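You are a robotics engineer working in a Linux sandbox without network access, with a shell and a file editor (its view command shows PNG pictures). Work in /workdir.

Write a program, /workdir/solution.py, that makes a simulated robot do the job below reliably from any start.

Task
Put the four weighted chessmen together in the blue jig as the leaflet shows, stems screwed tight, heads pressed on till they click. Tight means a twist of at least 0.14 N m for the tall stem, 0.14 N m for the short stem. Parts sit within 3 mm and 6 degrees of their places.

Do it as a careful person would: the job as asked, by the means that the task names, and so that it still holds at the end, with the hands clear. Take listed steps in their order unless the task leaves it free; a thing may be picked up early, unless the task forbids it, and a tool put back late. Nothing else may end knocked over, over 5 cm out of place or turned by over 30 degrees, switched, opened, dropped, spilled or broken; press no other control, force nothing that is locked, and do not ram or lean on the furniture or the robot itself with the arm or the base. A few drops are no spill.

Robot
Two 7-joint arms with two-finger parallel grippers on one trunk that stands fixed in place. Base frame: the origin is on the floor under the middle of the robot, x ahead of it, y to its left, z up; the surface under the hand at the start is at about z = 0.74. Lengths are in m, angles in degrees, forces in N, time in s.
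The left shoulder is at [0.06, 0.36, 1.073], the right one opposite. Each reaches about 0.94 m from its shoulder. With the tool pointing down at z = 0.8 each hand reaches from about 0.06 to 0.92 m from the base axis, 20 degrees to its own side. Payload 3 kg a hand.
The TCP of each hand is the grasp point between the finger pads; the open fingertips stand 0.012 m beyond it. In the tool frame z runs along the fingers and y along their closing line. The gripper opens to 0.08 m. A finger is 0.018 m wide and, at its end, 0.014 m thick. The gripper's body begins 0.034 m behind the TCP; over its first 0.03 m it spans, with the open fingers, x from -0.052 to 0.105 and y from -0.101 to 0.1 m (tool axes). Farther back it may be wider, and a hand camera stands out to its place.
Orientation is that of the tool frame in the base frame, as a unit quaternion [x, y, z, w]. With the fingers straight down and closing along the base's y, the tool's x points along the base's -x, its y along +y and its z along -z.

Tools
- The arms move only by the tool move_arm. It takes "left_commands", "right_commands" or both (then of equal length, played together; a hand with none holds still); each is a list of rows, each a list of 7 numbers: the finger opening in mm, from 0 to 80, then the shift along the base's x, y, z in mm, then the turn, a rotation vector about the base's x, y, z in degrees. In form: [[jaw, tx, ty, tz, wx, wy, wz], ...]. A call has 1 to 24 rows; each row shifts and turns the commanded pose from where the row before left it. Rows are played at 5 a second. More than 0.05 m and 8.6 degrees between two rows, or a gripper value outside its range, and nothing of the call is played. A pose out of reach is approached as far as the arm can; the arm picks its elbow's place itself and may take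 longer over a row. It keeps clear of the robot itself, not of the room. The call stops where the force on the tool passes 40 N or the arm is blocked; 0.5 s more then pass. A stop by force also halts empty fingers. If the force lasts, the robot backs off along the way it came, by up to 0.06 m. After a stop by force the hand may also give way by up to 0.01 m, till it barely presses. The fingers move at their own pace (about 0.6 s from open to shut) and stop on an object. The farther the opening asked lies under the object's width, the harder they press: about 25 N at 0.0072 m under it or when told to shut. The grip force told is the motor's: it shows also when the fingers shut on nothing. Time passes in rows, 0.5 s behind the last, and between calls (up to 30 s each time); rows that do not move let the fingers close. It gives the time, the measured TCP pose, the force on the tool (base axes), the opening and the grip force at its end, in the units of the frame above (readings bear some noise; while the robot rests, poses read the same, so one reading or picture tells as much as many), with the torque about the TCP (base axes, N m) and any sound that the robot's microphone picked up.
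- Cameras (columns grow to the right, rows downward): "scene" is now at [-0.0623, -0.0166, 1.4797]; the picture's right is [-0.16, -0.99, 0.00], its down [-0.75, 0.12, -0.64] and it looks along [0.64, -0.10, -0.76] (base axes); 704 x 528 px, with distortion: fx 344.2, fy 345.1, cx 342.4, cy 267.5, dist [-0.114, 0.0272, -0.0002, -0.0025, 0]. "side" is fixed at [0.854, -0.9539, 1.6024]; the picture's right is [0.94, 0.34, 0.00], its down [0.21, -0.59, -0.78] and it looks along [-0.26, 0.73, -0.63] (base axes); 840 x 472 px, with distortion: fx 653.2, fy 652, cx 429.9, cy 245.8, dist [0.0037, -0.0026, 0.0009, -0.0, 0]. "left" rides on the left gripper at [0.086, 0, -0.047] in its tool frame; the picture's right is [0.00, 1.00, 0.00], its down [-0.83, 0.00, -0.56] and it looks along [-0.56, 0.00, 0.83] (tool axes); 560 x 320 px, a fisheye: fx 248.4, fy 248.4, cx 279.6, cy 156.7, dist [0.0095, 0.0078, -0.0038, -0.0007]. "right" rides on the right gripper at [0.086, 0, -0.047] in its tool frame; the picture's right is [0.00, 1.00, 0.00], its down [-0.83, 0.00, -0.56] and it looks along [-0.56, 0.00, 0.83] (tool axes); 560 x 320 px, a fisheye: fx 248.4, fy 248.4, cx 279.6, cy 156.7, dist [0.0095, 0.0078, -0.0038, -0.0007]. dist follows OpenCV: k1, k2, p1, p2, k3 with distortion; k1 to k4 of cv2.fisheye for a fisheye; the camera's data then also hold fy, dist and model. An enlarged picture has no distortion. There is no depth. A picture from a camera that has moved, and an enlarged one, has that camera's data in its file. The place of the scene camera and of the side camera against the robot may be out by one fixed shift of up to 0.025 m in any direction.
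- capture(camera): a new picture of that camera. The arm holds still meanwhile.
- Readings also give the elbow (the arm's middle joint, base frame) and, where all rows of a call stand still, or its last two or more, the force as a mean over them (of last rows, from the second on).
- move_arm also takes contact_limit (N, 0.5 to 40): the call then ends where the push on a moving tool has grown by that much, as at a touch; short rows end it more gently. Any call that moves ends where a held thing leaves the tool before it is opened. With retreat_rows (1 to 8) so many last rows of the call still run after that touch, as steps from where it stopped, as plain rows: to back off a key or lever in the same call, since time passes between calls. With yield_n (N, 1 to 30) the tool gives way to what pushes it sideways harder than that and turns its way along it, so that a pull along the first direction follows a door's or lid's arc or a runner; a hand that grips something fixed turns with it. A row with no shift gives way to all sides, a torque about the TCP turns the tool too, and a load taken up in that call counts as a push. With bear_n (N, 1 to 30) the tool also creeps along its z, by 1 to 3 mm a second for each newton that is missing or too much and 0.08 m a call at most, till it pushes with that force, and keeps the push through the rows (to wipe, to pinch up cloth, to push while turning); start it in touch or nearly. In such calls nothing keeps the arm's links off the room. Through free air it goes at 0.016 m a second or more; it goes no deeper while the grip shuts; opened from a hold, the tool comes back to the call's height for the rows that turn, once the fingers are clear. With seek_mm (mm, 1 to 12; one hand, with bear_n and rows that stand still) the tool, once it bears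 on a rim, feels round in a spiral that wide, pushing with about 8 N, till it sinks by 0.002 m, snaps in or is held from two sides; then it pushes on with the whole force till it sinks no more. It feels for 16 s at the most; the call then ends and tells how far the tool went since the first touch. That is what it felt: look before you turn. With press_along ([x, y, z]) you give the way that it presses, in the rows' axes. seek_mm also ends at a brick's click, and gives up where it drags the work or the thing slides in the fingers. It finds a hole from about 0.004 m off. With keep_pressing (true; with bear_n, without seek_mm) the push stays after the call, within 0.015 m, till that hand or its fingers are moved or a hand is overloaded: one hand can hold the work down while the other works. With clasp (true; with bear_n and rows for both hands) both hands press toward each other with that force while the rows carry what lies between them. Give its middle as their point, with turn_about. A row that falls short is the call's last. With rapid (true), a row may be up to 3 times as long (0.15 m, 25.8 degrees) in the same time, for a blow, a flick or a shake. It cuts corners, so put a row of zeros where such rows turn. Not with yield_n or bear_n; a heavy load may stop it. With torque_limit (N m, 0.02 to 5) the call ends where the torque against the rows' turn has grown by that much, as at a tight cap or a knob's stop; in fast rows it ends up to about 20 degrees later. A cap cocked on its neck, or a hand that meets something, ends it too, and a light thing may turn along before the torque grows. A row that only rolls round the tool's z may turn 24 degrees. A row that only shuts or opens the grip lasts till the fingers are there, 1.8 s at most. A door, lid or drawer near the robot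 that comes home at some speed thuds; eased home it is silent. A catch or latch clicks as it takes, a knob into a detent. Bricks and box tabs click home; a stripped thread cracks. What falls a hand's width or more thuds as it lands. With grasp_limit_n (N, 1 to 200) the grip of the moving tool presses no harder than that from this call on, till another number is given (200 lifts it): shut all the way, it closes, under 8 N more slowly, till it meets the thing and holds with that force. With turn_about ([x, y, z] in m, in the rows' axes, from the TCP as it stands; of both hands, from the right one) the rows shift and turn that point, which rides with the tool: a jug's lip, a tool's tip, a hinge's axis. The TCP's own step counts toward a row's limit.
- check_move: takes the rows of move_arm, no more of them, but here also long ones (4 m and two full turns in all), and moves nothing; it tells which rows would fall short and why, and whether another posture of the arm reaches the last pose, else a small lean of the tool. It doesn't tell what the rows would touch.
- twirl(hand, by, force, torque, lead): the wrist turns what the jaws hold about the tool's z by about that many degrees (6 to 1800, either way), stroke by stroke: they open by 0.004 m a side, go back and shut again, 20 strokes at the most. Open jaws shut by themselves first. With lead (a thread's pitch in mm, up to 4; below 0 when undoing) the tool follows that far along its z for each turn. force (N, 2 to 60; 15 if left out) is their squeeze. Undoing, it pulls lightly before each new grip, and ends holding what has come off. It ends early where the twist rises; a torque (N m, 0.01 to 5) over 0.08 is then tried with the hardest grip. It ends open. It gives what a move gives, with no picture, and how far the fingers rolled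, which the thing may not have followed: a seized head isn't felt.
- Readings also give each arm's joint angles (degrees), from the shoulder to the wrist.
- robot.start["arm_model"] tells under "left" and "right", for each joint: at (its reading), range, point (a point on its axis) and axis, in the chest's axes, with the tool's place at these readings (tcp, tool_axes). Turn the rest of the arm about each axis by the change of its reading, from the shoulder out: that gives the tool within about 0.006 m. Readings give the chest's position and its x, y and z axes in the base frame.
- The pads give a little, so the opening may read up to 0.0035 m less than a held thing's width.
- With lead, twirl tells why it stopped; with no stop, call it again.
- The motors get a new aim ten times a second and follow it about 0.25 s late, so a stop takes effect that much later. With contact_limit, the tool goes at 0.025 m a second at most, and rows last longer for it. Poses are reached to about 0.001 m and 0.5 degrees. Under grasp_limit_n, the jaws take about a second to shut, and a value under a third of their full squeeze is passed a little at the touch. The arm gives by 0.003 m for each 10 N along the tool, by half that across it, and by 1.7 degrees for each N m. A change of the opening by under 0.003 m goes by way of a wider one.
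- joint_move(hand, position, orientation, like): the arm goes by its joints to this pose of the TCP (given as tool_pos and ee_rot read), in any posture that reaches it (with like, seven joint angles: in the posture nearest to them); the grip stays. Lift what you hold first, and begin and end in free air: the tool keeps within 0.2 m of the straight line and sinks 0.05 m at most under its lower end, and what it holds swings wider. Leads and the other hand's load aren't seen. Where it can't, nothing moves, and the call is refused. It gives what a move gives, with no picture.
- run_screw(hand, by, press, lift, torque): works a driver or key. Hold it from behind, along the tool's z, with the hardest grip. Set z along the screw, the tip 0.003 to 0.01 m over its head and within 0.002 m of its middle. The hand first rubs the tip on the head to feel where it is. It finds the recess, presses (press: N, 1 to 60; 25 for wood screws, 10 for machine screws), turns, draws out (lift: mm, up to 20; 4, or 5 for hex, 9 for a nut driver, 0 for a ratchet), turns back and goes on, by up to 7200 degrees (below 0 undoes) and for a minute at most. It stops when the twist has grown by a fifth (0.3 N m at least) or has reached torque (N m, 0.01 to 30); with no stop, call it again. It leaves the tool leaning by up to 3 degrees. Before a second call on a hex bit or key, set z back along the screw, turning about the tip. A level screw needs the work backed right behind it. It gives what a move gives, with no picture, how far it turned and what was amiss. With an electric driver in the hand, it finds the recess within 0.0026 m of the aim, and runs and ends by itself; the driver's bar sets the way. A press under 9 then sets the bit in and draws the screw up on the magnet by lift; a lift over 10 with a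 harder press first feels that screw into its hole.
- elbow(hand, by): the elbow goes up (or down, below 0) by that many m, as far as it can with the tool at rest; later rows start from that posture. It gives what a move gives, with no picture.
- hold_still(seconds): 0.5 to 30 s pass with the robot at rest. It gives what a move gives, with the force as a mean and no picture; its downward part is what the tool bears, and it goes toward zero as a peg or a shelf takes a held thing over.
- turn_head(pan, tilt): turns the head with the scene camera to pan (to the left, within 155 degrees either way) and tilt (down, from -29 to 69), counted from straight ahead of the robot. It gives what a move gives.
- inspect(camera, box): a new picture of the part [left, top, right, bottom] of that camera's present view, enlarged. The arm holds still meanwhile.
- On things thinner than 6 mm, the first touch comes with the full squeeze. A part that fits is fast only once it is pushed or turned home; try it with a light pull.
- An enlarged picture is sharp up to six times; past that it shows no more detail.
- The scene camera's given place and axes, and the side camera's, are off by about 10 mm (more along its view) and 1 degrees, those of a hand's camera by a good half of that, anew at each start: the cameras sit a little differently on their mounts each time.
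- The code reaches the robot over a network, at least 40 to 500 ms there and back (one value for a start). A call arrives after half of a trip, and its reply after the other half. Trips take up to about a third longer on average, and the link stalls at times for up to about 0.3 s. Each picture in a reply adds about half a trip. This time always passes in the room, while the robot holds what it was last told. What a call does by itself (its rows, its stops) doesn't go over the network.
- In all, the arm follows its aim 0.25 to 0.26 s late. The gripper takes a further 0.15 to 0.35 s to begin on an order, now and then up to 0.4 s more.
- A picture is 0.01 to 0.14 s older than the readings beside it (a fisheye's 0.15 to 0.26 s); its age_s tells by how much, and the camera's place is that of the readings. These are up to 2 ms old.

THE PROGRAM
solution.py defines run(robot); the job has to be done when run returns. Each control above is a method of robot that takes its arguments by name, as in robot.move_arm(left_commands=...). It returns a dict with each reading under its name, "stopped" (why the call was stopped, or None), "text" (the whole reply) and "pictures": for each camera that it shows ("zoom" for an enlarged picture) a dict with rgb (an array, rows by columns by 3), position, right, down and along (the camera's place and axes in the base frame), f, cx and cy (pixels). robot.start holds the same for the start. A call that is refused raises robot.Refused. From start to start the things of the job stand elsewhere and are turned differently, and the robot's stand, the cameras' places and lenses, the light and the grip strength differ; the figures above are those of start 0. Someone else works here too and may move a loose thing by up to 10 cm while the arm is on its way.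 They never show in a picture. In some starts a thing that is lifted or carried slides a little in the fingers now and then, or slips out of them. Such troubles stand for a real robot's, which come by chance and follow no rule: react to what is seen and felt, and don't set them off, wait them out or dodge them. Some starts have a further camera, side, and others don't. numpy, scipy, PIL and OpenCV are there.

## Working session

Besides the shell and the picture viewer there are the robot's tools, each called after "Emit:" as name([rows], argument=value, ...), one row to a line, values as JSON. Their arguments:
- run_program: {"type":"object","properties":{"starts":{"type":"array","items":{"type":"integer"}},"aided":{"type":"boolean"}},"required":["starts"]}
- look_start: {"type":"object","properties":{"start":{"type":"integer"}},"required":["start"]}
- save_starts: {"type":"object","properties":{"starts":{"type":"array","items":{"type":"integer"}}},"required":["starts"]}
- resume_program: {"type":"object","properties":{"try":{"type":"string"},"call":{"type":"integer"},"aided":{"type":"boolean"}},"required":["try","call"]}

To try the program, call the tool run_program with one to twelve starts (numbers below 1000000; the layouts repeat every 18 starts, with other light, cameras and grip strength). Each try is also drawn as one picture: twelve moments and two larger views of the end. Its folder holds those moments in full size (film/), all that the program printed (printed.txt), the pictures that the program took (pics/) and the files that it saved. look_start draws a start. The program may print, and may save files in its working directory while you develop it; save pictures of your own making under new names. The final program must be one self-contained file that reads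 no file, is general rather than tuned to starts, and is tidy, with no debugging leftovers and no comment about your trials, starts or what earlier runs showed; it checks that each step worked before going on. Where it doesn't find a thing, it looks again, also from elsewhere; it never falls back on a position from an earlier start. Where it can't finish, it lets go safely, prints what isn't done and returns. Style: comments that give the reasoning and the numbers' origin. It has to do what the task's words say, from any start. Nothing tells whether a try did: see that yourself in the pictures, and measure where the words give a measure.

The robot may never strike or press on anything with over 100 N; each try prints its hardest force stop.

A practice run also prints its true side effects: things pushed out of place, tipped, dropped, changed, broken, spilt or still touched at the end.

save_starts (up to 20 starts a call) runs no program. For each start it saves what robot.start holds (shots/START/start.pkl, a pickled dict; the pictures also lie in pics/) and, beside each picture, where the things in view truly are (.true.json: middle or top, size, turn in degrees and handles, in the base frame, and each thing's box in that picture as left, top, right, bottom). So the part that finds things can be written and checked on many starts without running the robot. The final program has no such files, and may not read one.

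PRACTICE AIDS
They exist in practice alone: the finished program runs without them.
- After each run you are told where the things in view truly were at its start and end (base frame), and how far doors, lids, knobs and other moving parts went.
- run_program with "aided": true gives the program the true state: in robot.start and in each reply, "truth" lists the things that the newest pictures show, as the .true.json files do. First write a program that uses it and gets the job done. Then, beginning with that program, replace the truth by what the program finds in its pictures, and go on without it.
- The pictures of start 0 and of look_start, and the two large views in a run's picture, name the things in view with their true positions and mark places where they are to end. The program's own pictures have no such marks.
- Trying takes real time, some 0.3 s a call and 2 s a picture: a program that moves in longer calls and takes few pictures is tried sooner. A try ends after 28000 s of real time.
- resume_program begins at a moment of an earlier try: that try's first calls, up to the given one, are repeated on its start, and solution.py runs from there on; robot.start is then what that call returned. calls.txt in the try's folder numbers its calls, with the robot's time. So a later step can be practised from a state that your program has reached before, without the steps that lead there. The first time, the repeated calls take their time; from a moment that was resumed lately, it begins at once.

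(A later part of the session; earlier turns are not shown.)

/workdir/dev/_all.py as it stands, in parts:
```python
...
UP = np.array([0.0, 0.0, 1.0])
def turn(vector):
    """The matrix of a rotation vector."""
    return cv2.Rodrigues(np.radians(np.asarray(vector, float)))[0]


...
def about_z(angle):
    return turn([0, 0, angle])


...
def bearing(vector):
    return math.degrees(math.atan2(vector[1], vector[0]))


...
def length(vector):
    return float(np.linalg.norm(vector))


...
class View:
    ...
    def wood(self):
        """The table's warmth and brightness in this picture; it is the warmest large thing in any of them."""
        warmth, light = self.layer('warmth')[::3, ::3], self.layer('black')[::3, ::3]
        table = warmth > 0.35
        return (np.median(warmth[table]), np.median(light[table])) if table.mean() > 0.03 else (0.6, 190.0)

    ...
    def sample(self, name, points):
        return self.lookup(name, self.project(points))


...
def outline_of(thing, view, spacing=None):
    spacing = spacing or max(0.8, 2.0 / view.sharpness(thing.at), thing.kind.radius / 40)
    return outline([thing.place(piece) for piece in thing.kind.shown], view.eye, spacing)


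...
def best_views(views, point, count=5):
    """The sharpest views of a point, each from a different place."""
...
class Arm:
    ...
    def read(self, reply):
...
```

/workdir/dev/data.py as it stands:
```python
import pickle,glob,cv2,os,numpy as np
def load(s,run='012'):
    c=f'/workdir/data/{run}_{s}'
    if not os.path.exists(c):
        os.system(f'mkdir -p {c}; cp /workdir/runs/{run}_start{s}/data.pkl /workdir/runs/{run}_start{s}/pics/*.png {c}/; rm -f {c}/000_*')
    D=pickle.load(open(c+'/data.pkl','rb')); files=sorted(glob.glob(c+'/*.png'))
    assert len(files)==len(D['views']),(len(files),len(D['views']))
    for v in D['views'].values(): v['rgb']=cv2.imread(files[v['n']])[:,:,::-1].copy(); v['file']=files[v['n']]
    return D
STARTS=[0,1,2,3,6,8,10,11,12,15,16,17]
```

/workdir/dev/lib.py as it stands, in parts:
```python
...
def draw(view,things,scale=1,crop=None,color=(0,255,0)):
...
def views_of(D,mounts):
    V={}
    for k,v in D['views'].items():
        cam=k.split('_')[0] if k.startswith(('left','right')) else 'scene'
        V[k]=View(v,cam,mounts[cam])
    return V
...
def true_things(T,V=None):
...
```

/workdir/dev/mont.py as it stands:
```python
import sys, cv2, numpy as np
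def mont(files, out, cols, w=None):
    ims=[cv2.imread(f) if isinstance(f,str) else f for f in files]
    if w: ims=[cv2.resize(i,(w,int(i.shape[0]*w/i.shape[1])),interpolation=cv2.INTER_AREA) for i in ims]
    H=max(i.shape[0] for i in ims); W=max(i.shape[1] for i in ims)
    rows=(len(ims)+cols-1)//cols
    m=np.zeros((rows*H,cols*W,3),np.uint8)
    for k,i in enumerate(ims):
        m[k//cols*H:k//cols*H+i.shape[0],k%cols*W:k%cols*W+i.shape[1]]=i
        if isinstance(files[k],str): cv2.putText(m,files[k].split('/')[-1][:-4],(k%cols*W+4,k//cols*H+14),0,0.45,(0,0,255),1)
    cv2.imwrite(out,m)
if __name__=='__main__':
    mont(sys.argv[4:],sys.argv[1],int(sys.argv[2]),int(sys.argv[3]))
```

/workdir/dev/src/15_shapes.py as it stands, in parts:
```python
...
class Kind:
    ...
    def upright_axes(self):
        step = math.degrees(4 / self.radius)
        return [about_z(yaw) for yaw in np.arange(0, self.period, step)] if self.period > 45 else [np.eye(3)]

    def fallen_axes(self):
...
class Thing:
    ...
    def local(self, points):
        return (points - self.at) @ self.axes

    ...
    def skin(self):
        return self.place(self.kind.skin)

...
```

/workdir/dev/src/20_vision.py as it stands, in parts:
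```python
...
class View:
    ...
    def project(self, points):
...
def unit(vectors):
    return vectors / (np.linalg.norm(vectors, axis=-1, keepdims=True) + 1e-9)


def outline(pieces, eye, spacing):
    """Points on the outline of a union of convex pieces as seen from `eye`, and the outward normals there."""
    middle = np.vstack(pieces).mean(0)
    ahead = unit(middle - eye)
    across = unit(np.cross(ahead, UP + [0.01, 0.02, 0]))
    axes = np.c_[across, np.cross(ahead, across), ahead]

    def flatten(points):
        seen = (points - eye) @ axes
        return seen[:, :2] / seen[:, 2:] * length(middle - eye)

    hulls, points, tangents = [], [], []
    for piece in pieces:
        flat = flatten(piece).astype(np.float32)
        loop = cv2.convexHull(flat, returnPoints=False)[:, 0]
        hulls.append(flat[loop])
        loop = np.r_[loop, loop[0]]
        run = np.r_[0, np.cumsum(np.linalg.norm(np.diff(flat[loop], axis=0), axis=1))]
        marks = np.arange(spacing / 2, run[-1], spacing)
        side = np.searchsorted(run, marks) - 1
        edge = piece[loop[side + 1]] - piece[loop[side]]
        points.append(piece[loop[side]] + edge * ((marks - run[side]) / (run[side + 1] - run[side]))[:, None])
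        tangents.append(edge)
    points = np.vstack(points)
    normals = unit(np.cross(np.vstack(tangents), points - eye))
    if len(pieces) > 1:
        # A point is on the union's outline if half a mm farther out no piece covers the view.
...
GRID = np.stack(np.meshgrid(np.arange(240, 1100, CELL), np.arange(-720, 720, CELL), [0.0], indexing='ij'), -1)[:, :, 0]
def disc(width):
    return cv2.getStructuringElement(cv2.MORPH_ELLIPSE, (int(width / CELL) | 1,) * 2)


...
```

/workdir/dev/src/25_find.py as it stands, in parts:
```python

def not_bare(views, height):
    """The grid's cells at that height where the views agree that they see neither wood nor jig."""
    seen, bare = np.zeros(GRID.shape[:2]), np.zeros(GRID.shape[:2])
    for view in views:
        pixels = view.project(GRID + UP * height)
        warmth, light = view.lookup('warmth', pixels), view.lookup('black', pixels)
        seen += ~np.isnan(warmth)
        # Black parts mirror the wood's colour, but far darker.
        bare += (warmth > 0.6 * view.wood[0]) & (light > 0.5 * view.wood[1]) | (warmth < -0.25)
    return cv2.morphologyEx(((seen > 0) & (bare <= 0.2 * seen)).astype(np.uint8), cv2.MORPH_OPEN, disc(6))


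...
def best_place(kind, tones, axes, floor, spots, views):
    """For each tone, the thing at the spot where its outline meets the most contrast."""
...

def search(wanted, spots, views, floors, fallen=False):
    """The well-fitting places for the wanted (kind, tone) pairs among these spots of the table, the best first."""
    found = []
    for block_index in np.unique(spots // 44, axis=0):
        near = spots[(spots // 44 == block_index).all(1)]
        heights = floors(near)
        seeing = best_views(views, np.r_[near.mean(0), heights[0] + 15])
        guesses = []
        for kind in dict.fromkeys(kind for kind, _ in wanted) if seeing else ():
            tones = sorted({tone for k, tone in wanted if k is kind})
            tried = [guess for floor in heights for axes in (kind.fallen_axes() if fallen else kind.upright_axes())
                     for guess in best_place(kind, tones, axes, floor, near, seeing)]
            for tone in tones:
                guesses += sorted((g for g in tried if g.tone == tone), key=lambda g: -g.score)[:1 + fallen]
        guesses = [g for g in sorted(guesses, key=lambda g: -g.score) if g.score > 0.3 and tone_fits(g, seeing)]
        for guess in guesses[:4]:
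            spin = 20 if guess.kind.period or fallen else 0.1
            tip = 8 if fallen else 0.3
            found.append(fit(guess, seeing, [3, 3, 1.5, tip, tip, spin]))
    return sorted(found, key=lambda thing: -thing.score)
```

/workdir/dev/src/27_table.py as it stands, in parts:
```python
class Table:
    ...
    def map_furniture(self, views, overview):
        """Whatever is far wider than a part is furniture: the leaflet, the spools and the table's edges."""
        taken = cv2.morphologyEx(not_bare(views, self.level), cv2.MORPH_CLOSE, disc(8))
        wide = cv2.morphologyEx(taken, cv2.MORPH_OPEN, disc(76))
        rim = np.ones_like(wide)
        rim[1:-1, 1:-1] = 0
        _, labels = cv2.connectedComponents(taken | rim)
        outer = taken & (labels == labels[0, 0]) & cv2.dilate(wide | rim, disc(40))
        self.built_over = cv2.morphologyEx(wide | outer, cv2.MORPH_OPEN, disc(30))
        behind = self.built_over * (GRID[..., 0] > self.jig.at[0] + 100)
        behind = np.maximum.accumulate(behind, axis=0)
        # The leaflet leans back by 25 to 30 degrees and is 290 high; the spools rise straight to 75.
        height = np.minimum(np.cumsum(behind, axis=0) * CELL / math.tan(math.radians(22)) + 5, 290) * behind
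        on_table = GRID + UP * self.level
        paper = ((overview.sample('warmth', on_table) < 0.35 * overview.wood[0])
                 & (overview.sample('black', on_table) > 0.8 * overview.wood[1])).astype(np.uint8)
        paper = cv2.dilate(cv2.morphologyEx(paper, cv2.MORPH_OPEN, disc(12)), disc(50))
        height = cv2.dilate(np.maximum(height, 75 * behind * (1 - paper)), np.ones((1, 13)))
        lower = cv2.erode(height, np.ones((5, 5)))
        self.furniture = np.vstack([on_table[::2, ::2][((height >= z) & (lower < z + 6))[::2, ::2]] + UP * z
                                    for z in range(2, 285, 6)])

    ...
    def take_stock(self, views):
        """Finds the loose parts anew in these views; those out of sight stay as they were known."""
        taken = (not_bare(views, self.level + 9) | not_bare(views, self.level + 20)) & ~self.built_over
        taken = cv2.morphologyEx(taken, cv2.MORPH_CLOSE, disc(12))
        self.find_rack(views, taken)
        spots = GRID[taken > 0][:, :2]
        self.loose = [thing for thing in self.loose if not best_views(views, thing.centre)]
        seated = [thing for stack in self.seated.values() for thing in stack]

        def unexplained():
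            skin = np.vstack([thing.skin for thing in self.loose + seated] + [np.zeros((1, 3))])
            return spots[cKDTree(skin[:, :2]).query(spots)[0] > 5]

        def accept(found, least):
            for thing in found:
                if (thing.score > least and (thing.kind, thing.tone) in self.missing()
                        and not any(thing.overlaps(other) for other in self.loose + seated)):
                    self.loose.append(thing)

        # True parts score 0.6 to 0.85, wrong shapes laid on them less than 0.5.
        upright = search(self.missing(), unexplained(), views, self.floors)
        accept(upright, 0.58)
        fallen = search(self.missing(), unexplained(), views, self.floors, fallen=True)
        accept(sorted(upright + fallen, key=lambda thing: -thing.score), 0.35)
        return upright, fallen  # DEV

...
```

```bash
cd /workdir/dev && python3 - <<'E'
p='src/25_find.py'; s=open(p).read()
s=s.replace("def not_bare(views, height):","def not_bare(views, jig, height):")
s=s.replace('''    for view in views:
        pixels = view.project(GRID + UP * height)''','''    by_jig = (abs(jig.local(GRID)[..., :2]) < [210, 90]).all(-1)
    for view in views:
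        pixels = view.project(GRID + UP * (jig.at[2] + height))''')
s=s.replace("| (warmth < -0.25)\n","| (warmth < -0.25) & by_jig\n")
s=s.replace('''    for block_index in np.unique(spots // 44, axis=0):
        near = spots[(spots // 44 == block_index).all(1)]
''','''    for near in patches(spots) if wanted else ():
''')
s=s.replace("for guess in best_place(kind, tones, axes, floor, near, seeing)]","for guess in best_place(kind, tones, axes, floor, near, seeing[:4])]")
s=s.replace('''def search(''','''def patches(cells):
    """The places of the cells in each connected patch; long patches come in pieces of 70 mm at most."""
    count, labels = cv2.connectedComponents(cells)
    for label in range(1, count):
        spots = GRID[labels == label][:, :2]
        size = np.ptp(spots, axis=0) + 1
        piece = (spots - spots.min(0)) // (size / np.ceil(size / 70))
        for index in np.unique(piece, axis=0):
            yield spots[(piece == index).all(1)]


def search(''')
s=s.replace("def search(wanted, spots,","def search(wanted, cells,").replace("patches(spots) if","patches(cells) if").replace("among these spots of the table","among these cells of the grid")
s=s.replace("guesses[:4]","guesses[:3]")
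open(p,'w').write(s)
p='src/27_table.py'; s=open(p).read()
a=s.index("        taken = cv2.morphologyEx(not_bare(views, self.level)"); b=s.index("        # The leaflet leans")
s=s[:a]+'''        taken = cv2.morphologyEx(not_bare(views, self.jig, 0), cv2.MORPH_CLOSE, disc(8))
        wide = cv2.morphologyEx(taken, cv2.MORPH_OPEN, disc(76))
        wide = cv2.morphologyEx(taken & cv2.dilate(wide, disc(40)), cv2.MORPH_OPEN, disc(32))
        behind = np.maximum.accumulate(wide * (GRID[..., 0] > self.jig.at[0] + 100), axis=0)
        self.built_over = wide | behind
'''+s[b:]
s=s.replace("(not_bare(views, self.level + 9) | not_bare(views, self.level + 20))","(not_bare(views, self.jig, 9) | not_bare(views, self.jig, 20))")
s=s.replace("        spots = GRID[taken > 0][:, :2]\n","")
s=s.replace('''            return spots[cKDTree(skin[:, :2]).query(spots)[0] > 5]
''','''            cells = taken.copy()
            cells[taken > 0] = cKDTree(skin[:, :2]).query(GRID[taken > 0][:, :2])[0] > 5
            return cv2.morphologyEx(cells, cv2.MORPH_OPEN, disc(6))
''')
s=s.replace("& ~self.built_over\n","& ~cv2.dilate(self.built_over, disc(14))\n")
open(p,'w').write(s)
p='src/15_shapes.py'; s=open(p).read()
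s=s.replace('''        step = math.degrees(4 / self.radius)
        return [about_z(yaw) for yaw in np.arange(0, self.period, step)] if self.period > 45 else [np.eye(3)]
''','''        step = {'rack': 3, 'foot': 12}.get(self.role, 45)
        return [about_z(yaw) for yaw in range(0, max(1, self.period), step)]
''')
open(p,'w').write(s)
p='src/20_vision.py'; s=open(p).read()
s=s.replace("""        loop = np.r_[loop, loop[0]]
        run = np.r_[0, np.cumsum(np.linalg.norm(np.diff(flat[loop], axis=0), axis=1))]
""","""        loop = np.append(loop, loop[0])
        run = np.append(0, np.hypot(*(flat[loop[1:]] - flat[loop[:-1]]).T).cumsum())
""")
s=s.replace("return seen[:, :2] / seen[:, 2:] * length(middle - eye)","return seen[:, :2] / seen[:, 2:] * distance")
s=s.replace("    ahead = unit(middle - eye)\n    across = unit(np.cross(ahead, UP + [0.01, 0.02, 0]))\n    axes = np.c_[across, np.cross(ahead, across), ahead]\n",
"    distance = length(middle - eye)\n    axes = np.linalg.svd((middle - eye)[None])[2][::-1].T\n    axes = axes * np.sign((middle - eye) @ axes[:, 2]) * [np.linalg.det(axes) * np.sign((middle - eye) @ axes[:, 2]), 1, 1]\n")
s=s.replace("    axes = np.linalg.svd((middle - eye)[None])[2][::-1].T\n    axes = axes * np.sign((middle - eye) @ axes[:, 2]) * [np.linalg.det(axes) * np.sign((middle - eye) @ axes[:, 2]), 1, 1]\n",
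"    axes = about_z(bearing(middle - eye)) @ turn([0, math.degrees(math.acos((middle - eye)[2] / distance)), 0])\n")
open(p,'w').write(s)
E
export OMP_NUM_THREADS=1 OPENBLAS_NUM_THREADS=1; timeout 500 python3 -u t7.py
```

```text
0 1.0 13.1s 35417 rack (array([1103., -380.,  741.]), 91, 0.43) missing []
   best ghost [('white small foot', array([708.,  44., 741.]), 0.33)]
1 0.7 14.3s 31742 rack (array([ 808., -100.,  741.]), 90, 0.75) missing []
   best ghost [('steel small weight', array([ 823., -489.,  742.]), 0.43)]
2 0.8 18.1s 35198 rack (array([ 758., -100.,  741.]), 90, 0.79) missing []
   weak steel large weight [835.  44. 740.] [-2.5   0.32  1.69] 0.98 rival 0.29 tilt 0 0 -176
   best ghost [('steel small weight', array([ 872., -421.,  742.]), 0.43)]
3 0.8 12.7s 36317 rack (array([1103.,  256.,  742.]), 90, 0.39) missing []
   best ghost [('steel small weight', array([ 819., -301.,  742.]), 0.35)]
6 0.8 18.3s 33204 rack (array([759.,  49., 741.]), 90, 0.79) missing []
   weak black queen head [581. 172. 740.] [ 0.48 -0.75  1.32] 0.6 rival 0.43 tilt 0 0 -124
   best ghost [('white bishop head', array([605., -60., 755.]), 0.35)]
8 0.8 25.2s 37768 rack (array([1102., -480.,  741.]), 89, 0.43) missing [('bishop head', 'white')]
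   MISS white bishop head [ 725. -111.  748.] [('white bishop head', 0.27, 0), ('white bishop head', 0.29, 174)]
   best ghost [('steel small weight', array([ 839., -294.,  741.]), 0.46)]
10 0.8 13.7s 36122 rack (array([1102.,  406.,  741.]), 91, 0.42) missing []
   best ghost [('white small foot', array([707., 143., 741.]), 0.27)]
11 0.8 40.0s 36406 rack (array([1101.,  387.,  741.]), 90, 0.43) missing [('tall stem', 'black')]
   MISS black tall stem [ 640. -376.  740.] [('black short stem', 0.35, 0), ('black rook head', 0.19, 0), ('black queen head', 0.15, 0), ('black short stem', 0.16, 173)]
   MISS black short stem [ 636. -163.  740.] [('black rook head', 0.25, 0), ('steel large weight', 0.22, 0), ('steel small weight', 0.14, 0)]
   best ghost [('steel small weight', array([ 858., -312.,  742.]), 0.39)]
12 0.8 10.0s 28608 rack (array([859., 102., 742.]), 77, 0.43) missing []
   weak black rook head [859. 107. 748.] [10.13  1.69 -6.24] 0.9 rival 0.38 tilt 0 0 -10
   best ghost [('steel small weight', array([ 848., -449.,  742.]), 0.49)]
15 0.8 35.9s 36153 rack (array([1103.,  190.,  741.]), 90, 0.4) missing [('rook head', 'black')]
   weak black queen head [785.  -5. 733.] [-15.98   2.23  16.6 ] 0.74 rival 0.29 tilt 81 82 -5
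   MISS black rook head [749. 112. 740.] []
   best ghost [('white small foot', array([735., -17., 740.]), 0.3)]
16 0.8 39.5s 35349 rack (array([1104.,  192.,  741.]), 90, 0.42) missing [('rook head', 'black')]
   weak black queen head [ 675. -216.  730.] [15.58 -1.52 20.8 ] 0.73 rival 0.33 tilt 82 81 177
   MISS black rook head [ 780. -129.  740.] []
   best ghost [('white small foot', array([719., -75., 741.]), 0.31)]
17 0.8 21.2s 35589 rack (array([1104.,  404.,  742.]), 90, 0.41) missing []
   weak black rook head [513.  35. 740.] [ 0.52 -0.82  1.99] 0.56 rival 0.26 tilt 0 0 96
   best ghost [('white bishop head', array([ 590., -118.,  743.]), 0.29)]
```

View /workdir/pics/a.png

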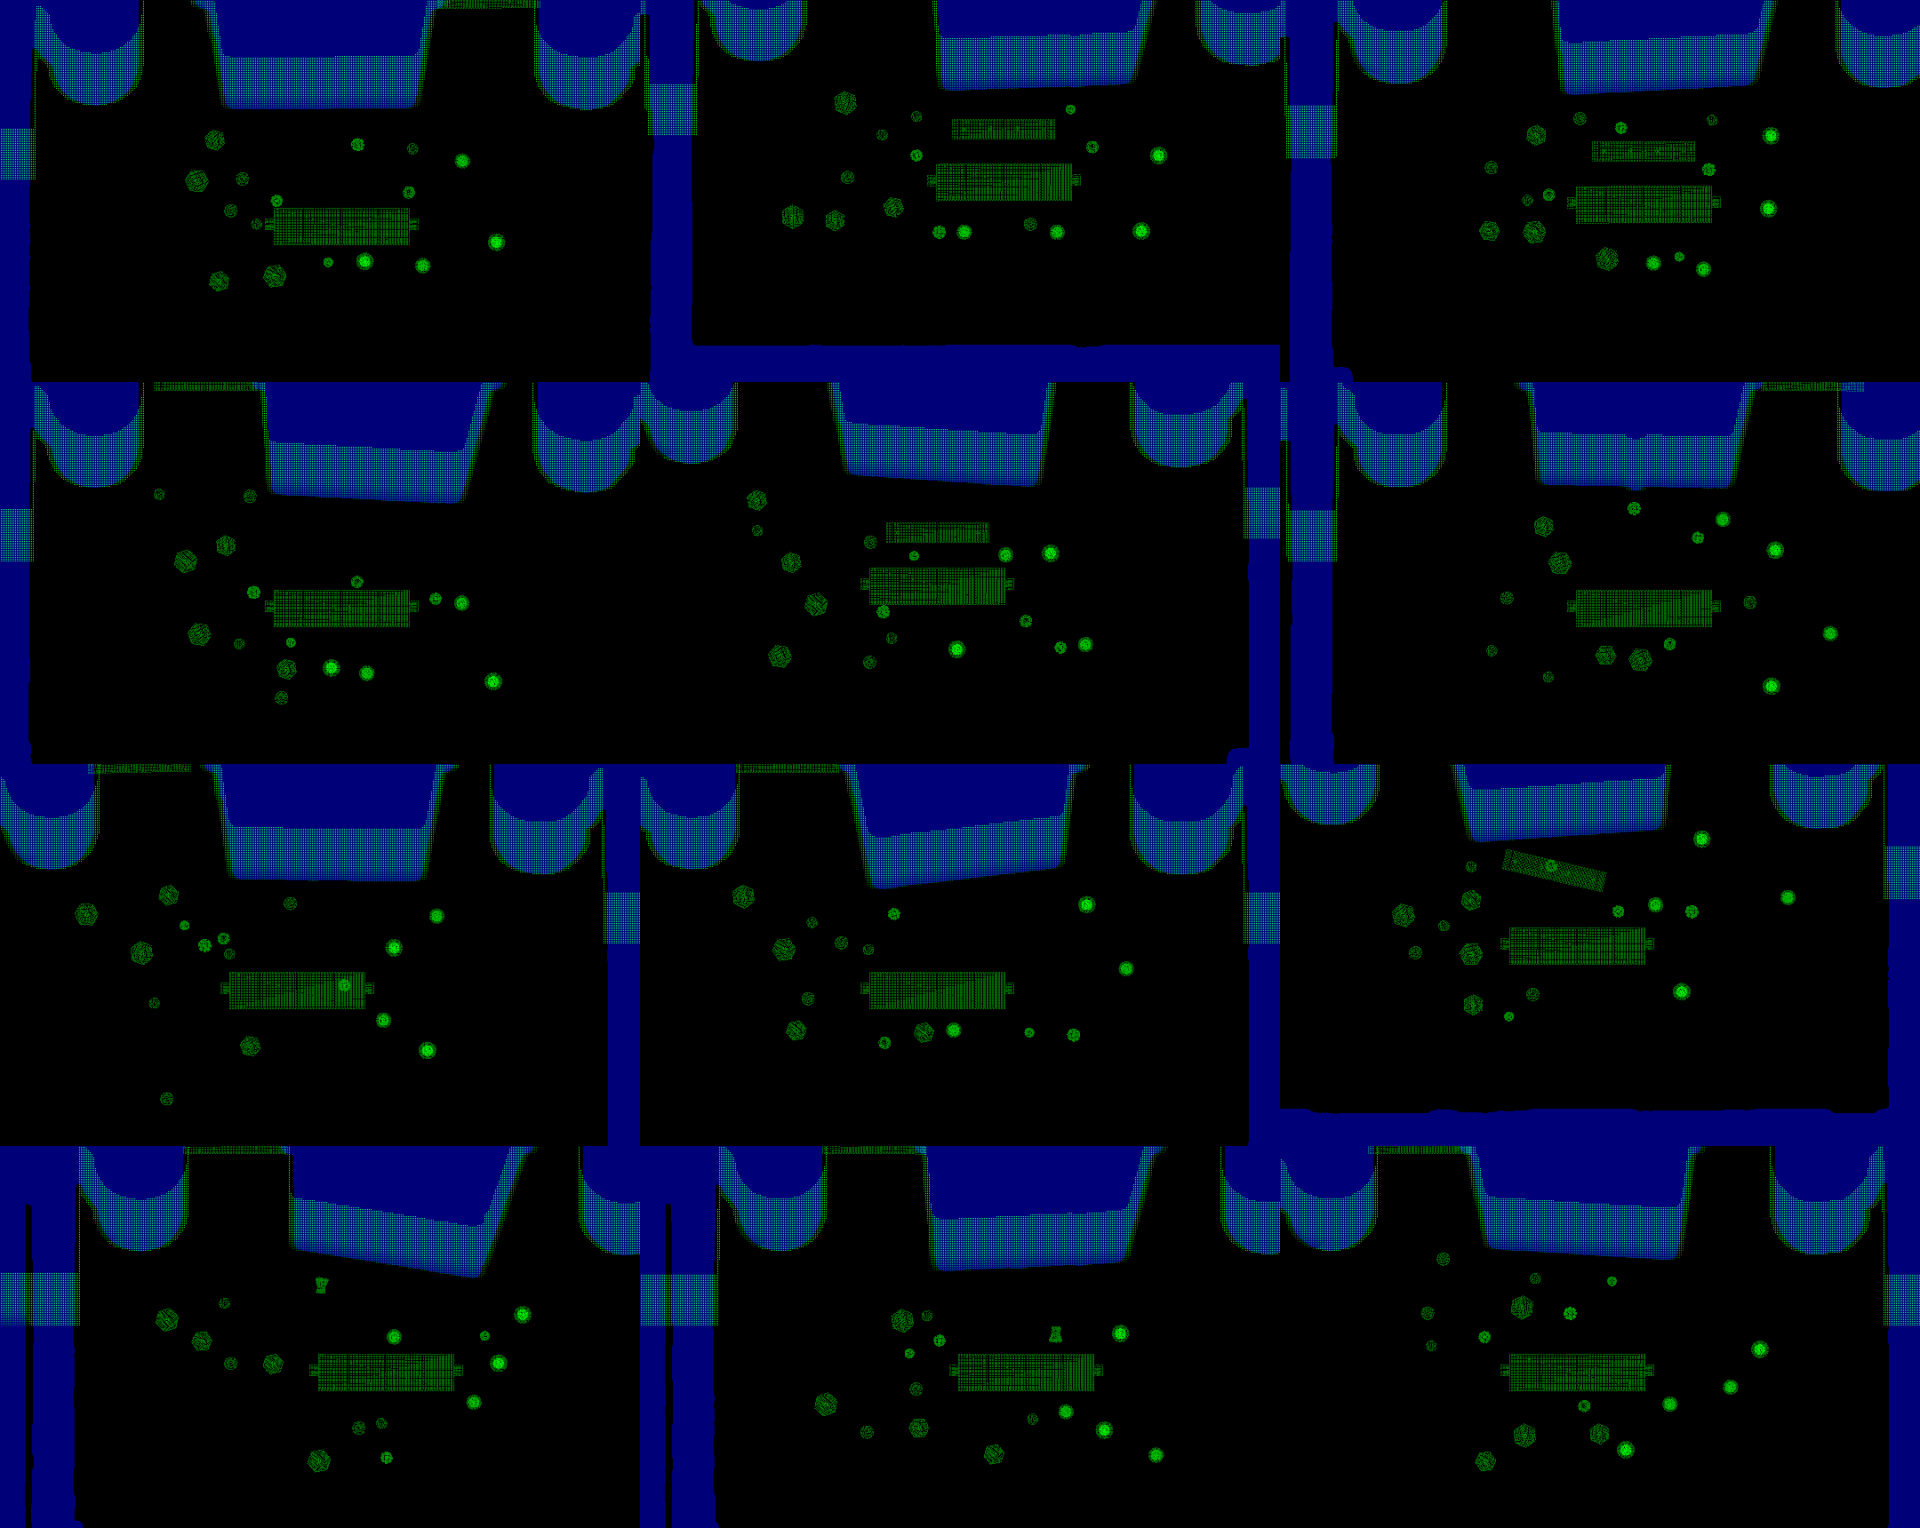

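```bash
cd /workdir/dev && cat > t8.py <<'E'
from lib import *
import time,pickle
np.set_printoptions(suppress=True,precision=2,linewidth=200)
cal=pickle.load(open('/workdir/data/cal012.pkl','rb'))
ims=[]
for s in STARTS:
    D=load(s); at,ax,mounts=cal[s][:3]; V=views_of(D,mounts); T=true_things(D['truth'],V)
    use=[v for k,v in V.items() if k.startswith('tile') or k[-5:-1]=='_sur']
    S={}
    for t in T:
        if t.true_tilt>5: continue
        t.at[2]+=1
        w=[];l=[]
        for v in best_views(use,t.centre):
            P,N=outline_of(t,v,3.0); w.append(v.sample('warmth',P-3*N)/v.wood[0]); l.append(v.sample('black',P-3*N)/v.wood[1])
        S.setdefault(t.tone,[]).append((np.nanmedian(np.concatenate(w)),np.nanmedian(np.concatenate(l))))
        if (s,t.kind.name) in ((15,'rook head'),(8,'bishop head')) or (s==11 and str(t)=='black tall stem'):
            for v in (best_views(use,t.centre)*3)[:6]: ims.append(cv2.resize(draw(v,[t],4,(t.centre,45)),(300,300)))
    print(s,np.array(V['tile11'].wood),np.array(V['left_sur0'].wood),{k:(np.min(v,0),np.max(v,0)) for k,v in sorted(S.items())})
mont(ims,'../pics/a.png',6)
E
python3 t8.py | sed 's/array//g'
```

```text
0 [  0.63 176.58] [  0.61 175.6 ] {'black': (([0.47, 0.25], dtype=float32), ([0.7 , 0.33], dtype=float32)), 'steel': (([0.09, 0.66], dtype=float32), ([0.17, 0.87], dtype=float32)), 'white': (([0.08, 0.82], dtype=float32), ([0.15, 1.08], dtype=float32))}
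1 [  0.6  188.38] [  0.57 193.77] {'black': (([0.16, 0.22], dtype=float32), ([0.76, 0.34], dtype=float32)), 'steel': (([0.03, 0.69], dtype=float32), ([0.08, 0.85], dtype=float32)), 'white': (([0.06, 0.76], dtype=float32), ([0.18, 1.1 ], dtype=float32))}
2 [  0.58 184.72] [  0.59 167.29] {'black': (([0.45, 0.27], dtype=float32), ([0.69, 0.33], dtype=float32)), 'steel': (([-0.02,  0.75], dtype=float32), ([0.04, 0.82], dtype=float32)), 'white': (([0.07, 0.83], dtype=float32), ([0.23, 1.07], dtype=float32))}
3 [  0.64 196.17] [  0.63 195.93] {'black': (([0.45, 0.26], dtype=float32), ([0.67, 0.31], dtype=float32)), 'steel': (([0.13, 0.64], dtype=float32), ([0.15, 0.8 ], dtype=float32)), 'white': (([0.14, 0.8 ], dtype=float32), ([0.19, 1.03], dtype=float32))}
6 [  0.66 168.42] [  0.68 177.73] {'black': (([0.41, 0.26], dtype=float32), ([0.69, 0.35], dtype=float32)), 'steel': (([0.1 , 0.69], dtype=float32), ([0.32, 0.87], dtype=float32)), 'white': (([0.18, 0.8 ], dtype=float32), ([0.23, 1.03], dtype=float32))}
8 [  0.63 231.98] [  0.64 214.13] {'black': (([0.46, 0.26], dtype=float32), ([0.78, 0.33], dtype=float32)), 'steel': (([0.14, 0.65], dtype=float32), ([0.19, 0.87], dtype=float32)), 'white': (([0.12, 0.83], dtype=float32), ([0.24, 1.03], dtype=float32))}
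10 [  0.6  159.88] [  0.61 189.4 ] {'black': (([0.51, 0.23], dtype=float32), ([0.73, 0.32], dtype=float32)), 'steel': (([0.06, 0.68], dtype=float32), ([0.17, 0.88], dtype=float32)), 'white': (([-0.02,  0.8 ], dtype=float32), ([0.22, 1.06], dtype=float32))}
11 [  0.65 220.61] [  0.66 223.45] {'black': (([0.52, 0.27], dtype=float32), ([0.76, 0.34], dtype=float32)), 'steel': (([0.15, 0.74], dtype=float32), ([0.2 , 0.87], dtype=float32)), 'white': (([0.2 , 0.82], dtype=float32), ([0.28, 1.  ], dtype=float32))}
12 [  0.6  175.25] [  0.61 179.69] {'black': (([0.05, 0.14], dtype=float32), ([0.66, 0.33], dtype=float32)), 'steel': (([0.06, 0.67], dtype=float32), ([0.17, 0.79], dtype=float32)), 'white': (([0.13, 0.83], dtype=float32), ([0.21, 1.07], dtype=float32))}
15 [  0.59 220.2 ] [  0.61 196.34] {'black': (([0.53, 0.26], dtype=float32), ([0.81, 0.33], dtype=float32)), 'steel': (([0.04, 0.71], dtype=float32), ([0.18, 0.95], dtype=float32)), 'white': (([0.1 , 0.86], dtype=float32), ([0.19, 1.05], dtype=float32))}
16 [  0.66 193.41] [  0.68 216.4 ] {'black': (([0.61, 0.25], dtype=float32), ([0.84, 0.32], dtype=float32)), 'steel': (([0.16, 0.79], dtype=float32), ([0.21, 0.91], dtype=float32)), 'white': (([0.19, 0.83], dtype=float32), ([0.3 , 1.07], dtype=float32))}
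17 [  0.65 171.66] [  0.62 238.12] {'black': (([0.35, 0.24], dtype=float32), ([0.67, 0.35], dtype=float32)), 'steel': (([0.18, 0.7 ], dtype=float32), ([0.25, 0.81], dtype=float32)), 'white': (([0.15, 0.87], dtype=float32), ([0.3 , 1.05], dtype=float32))}
```

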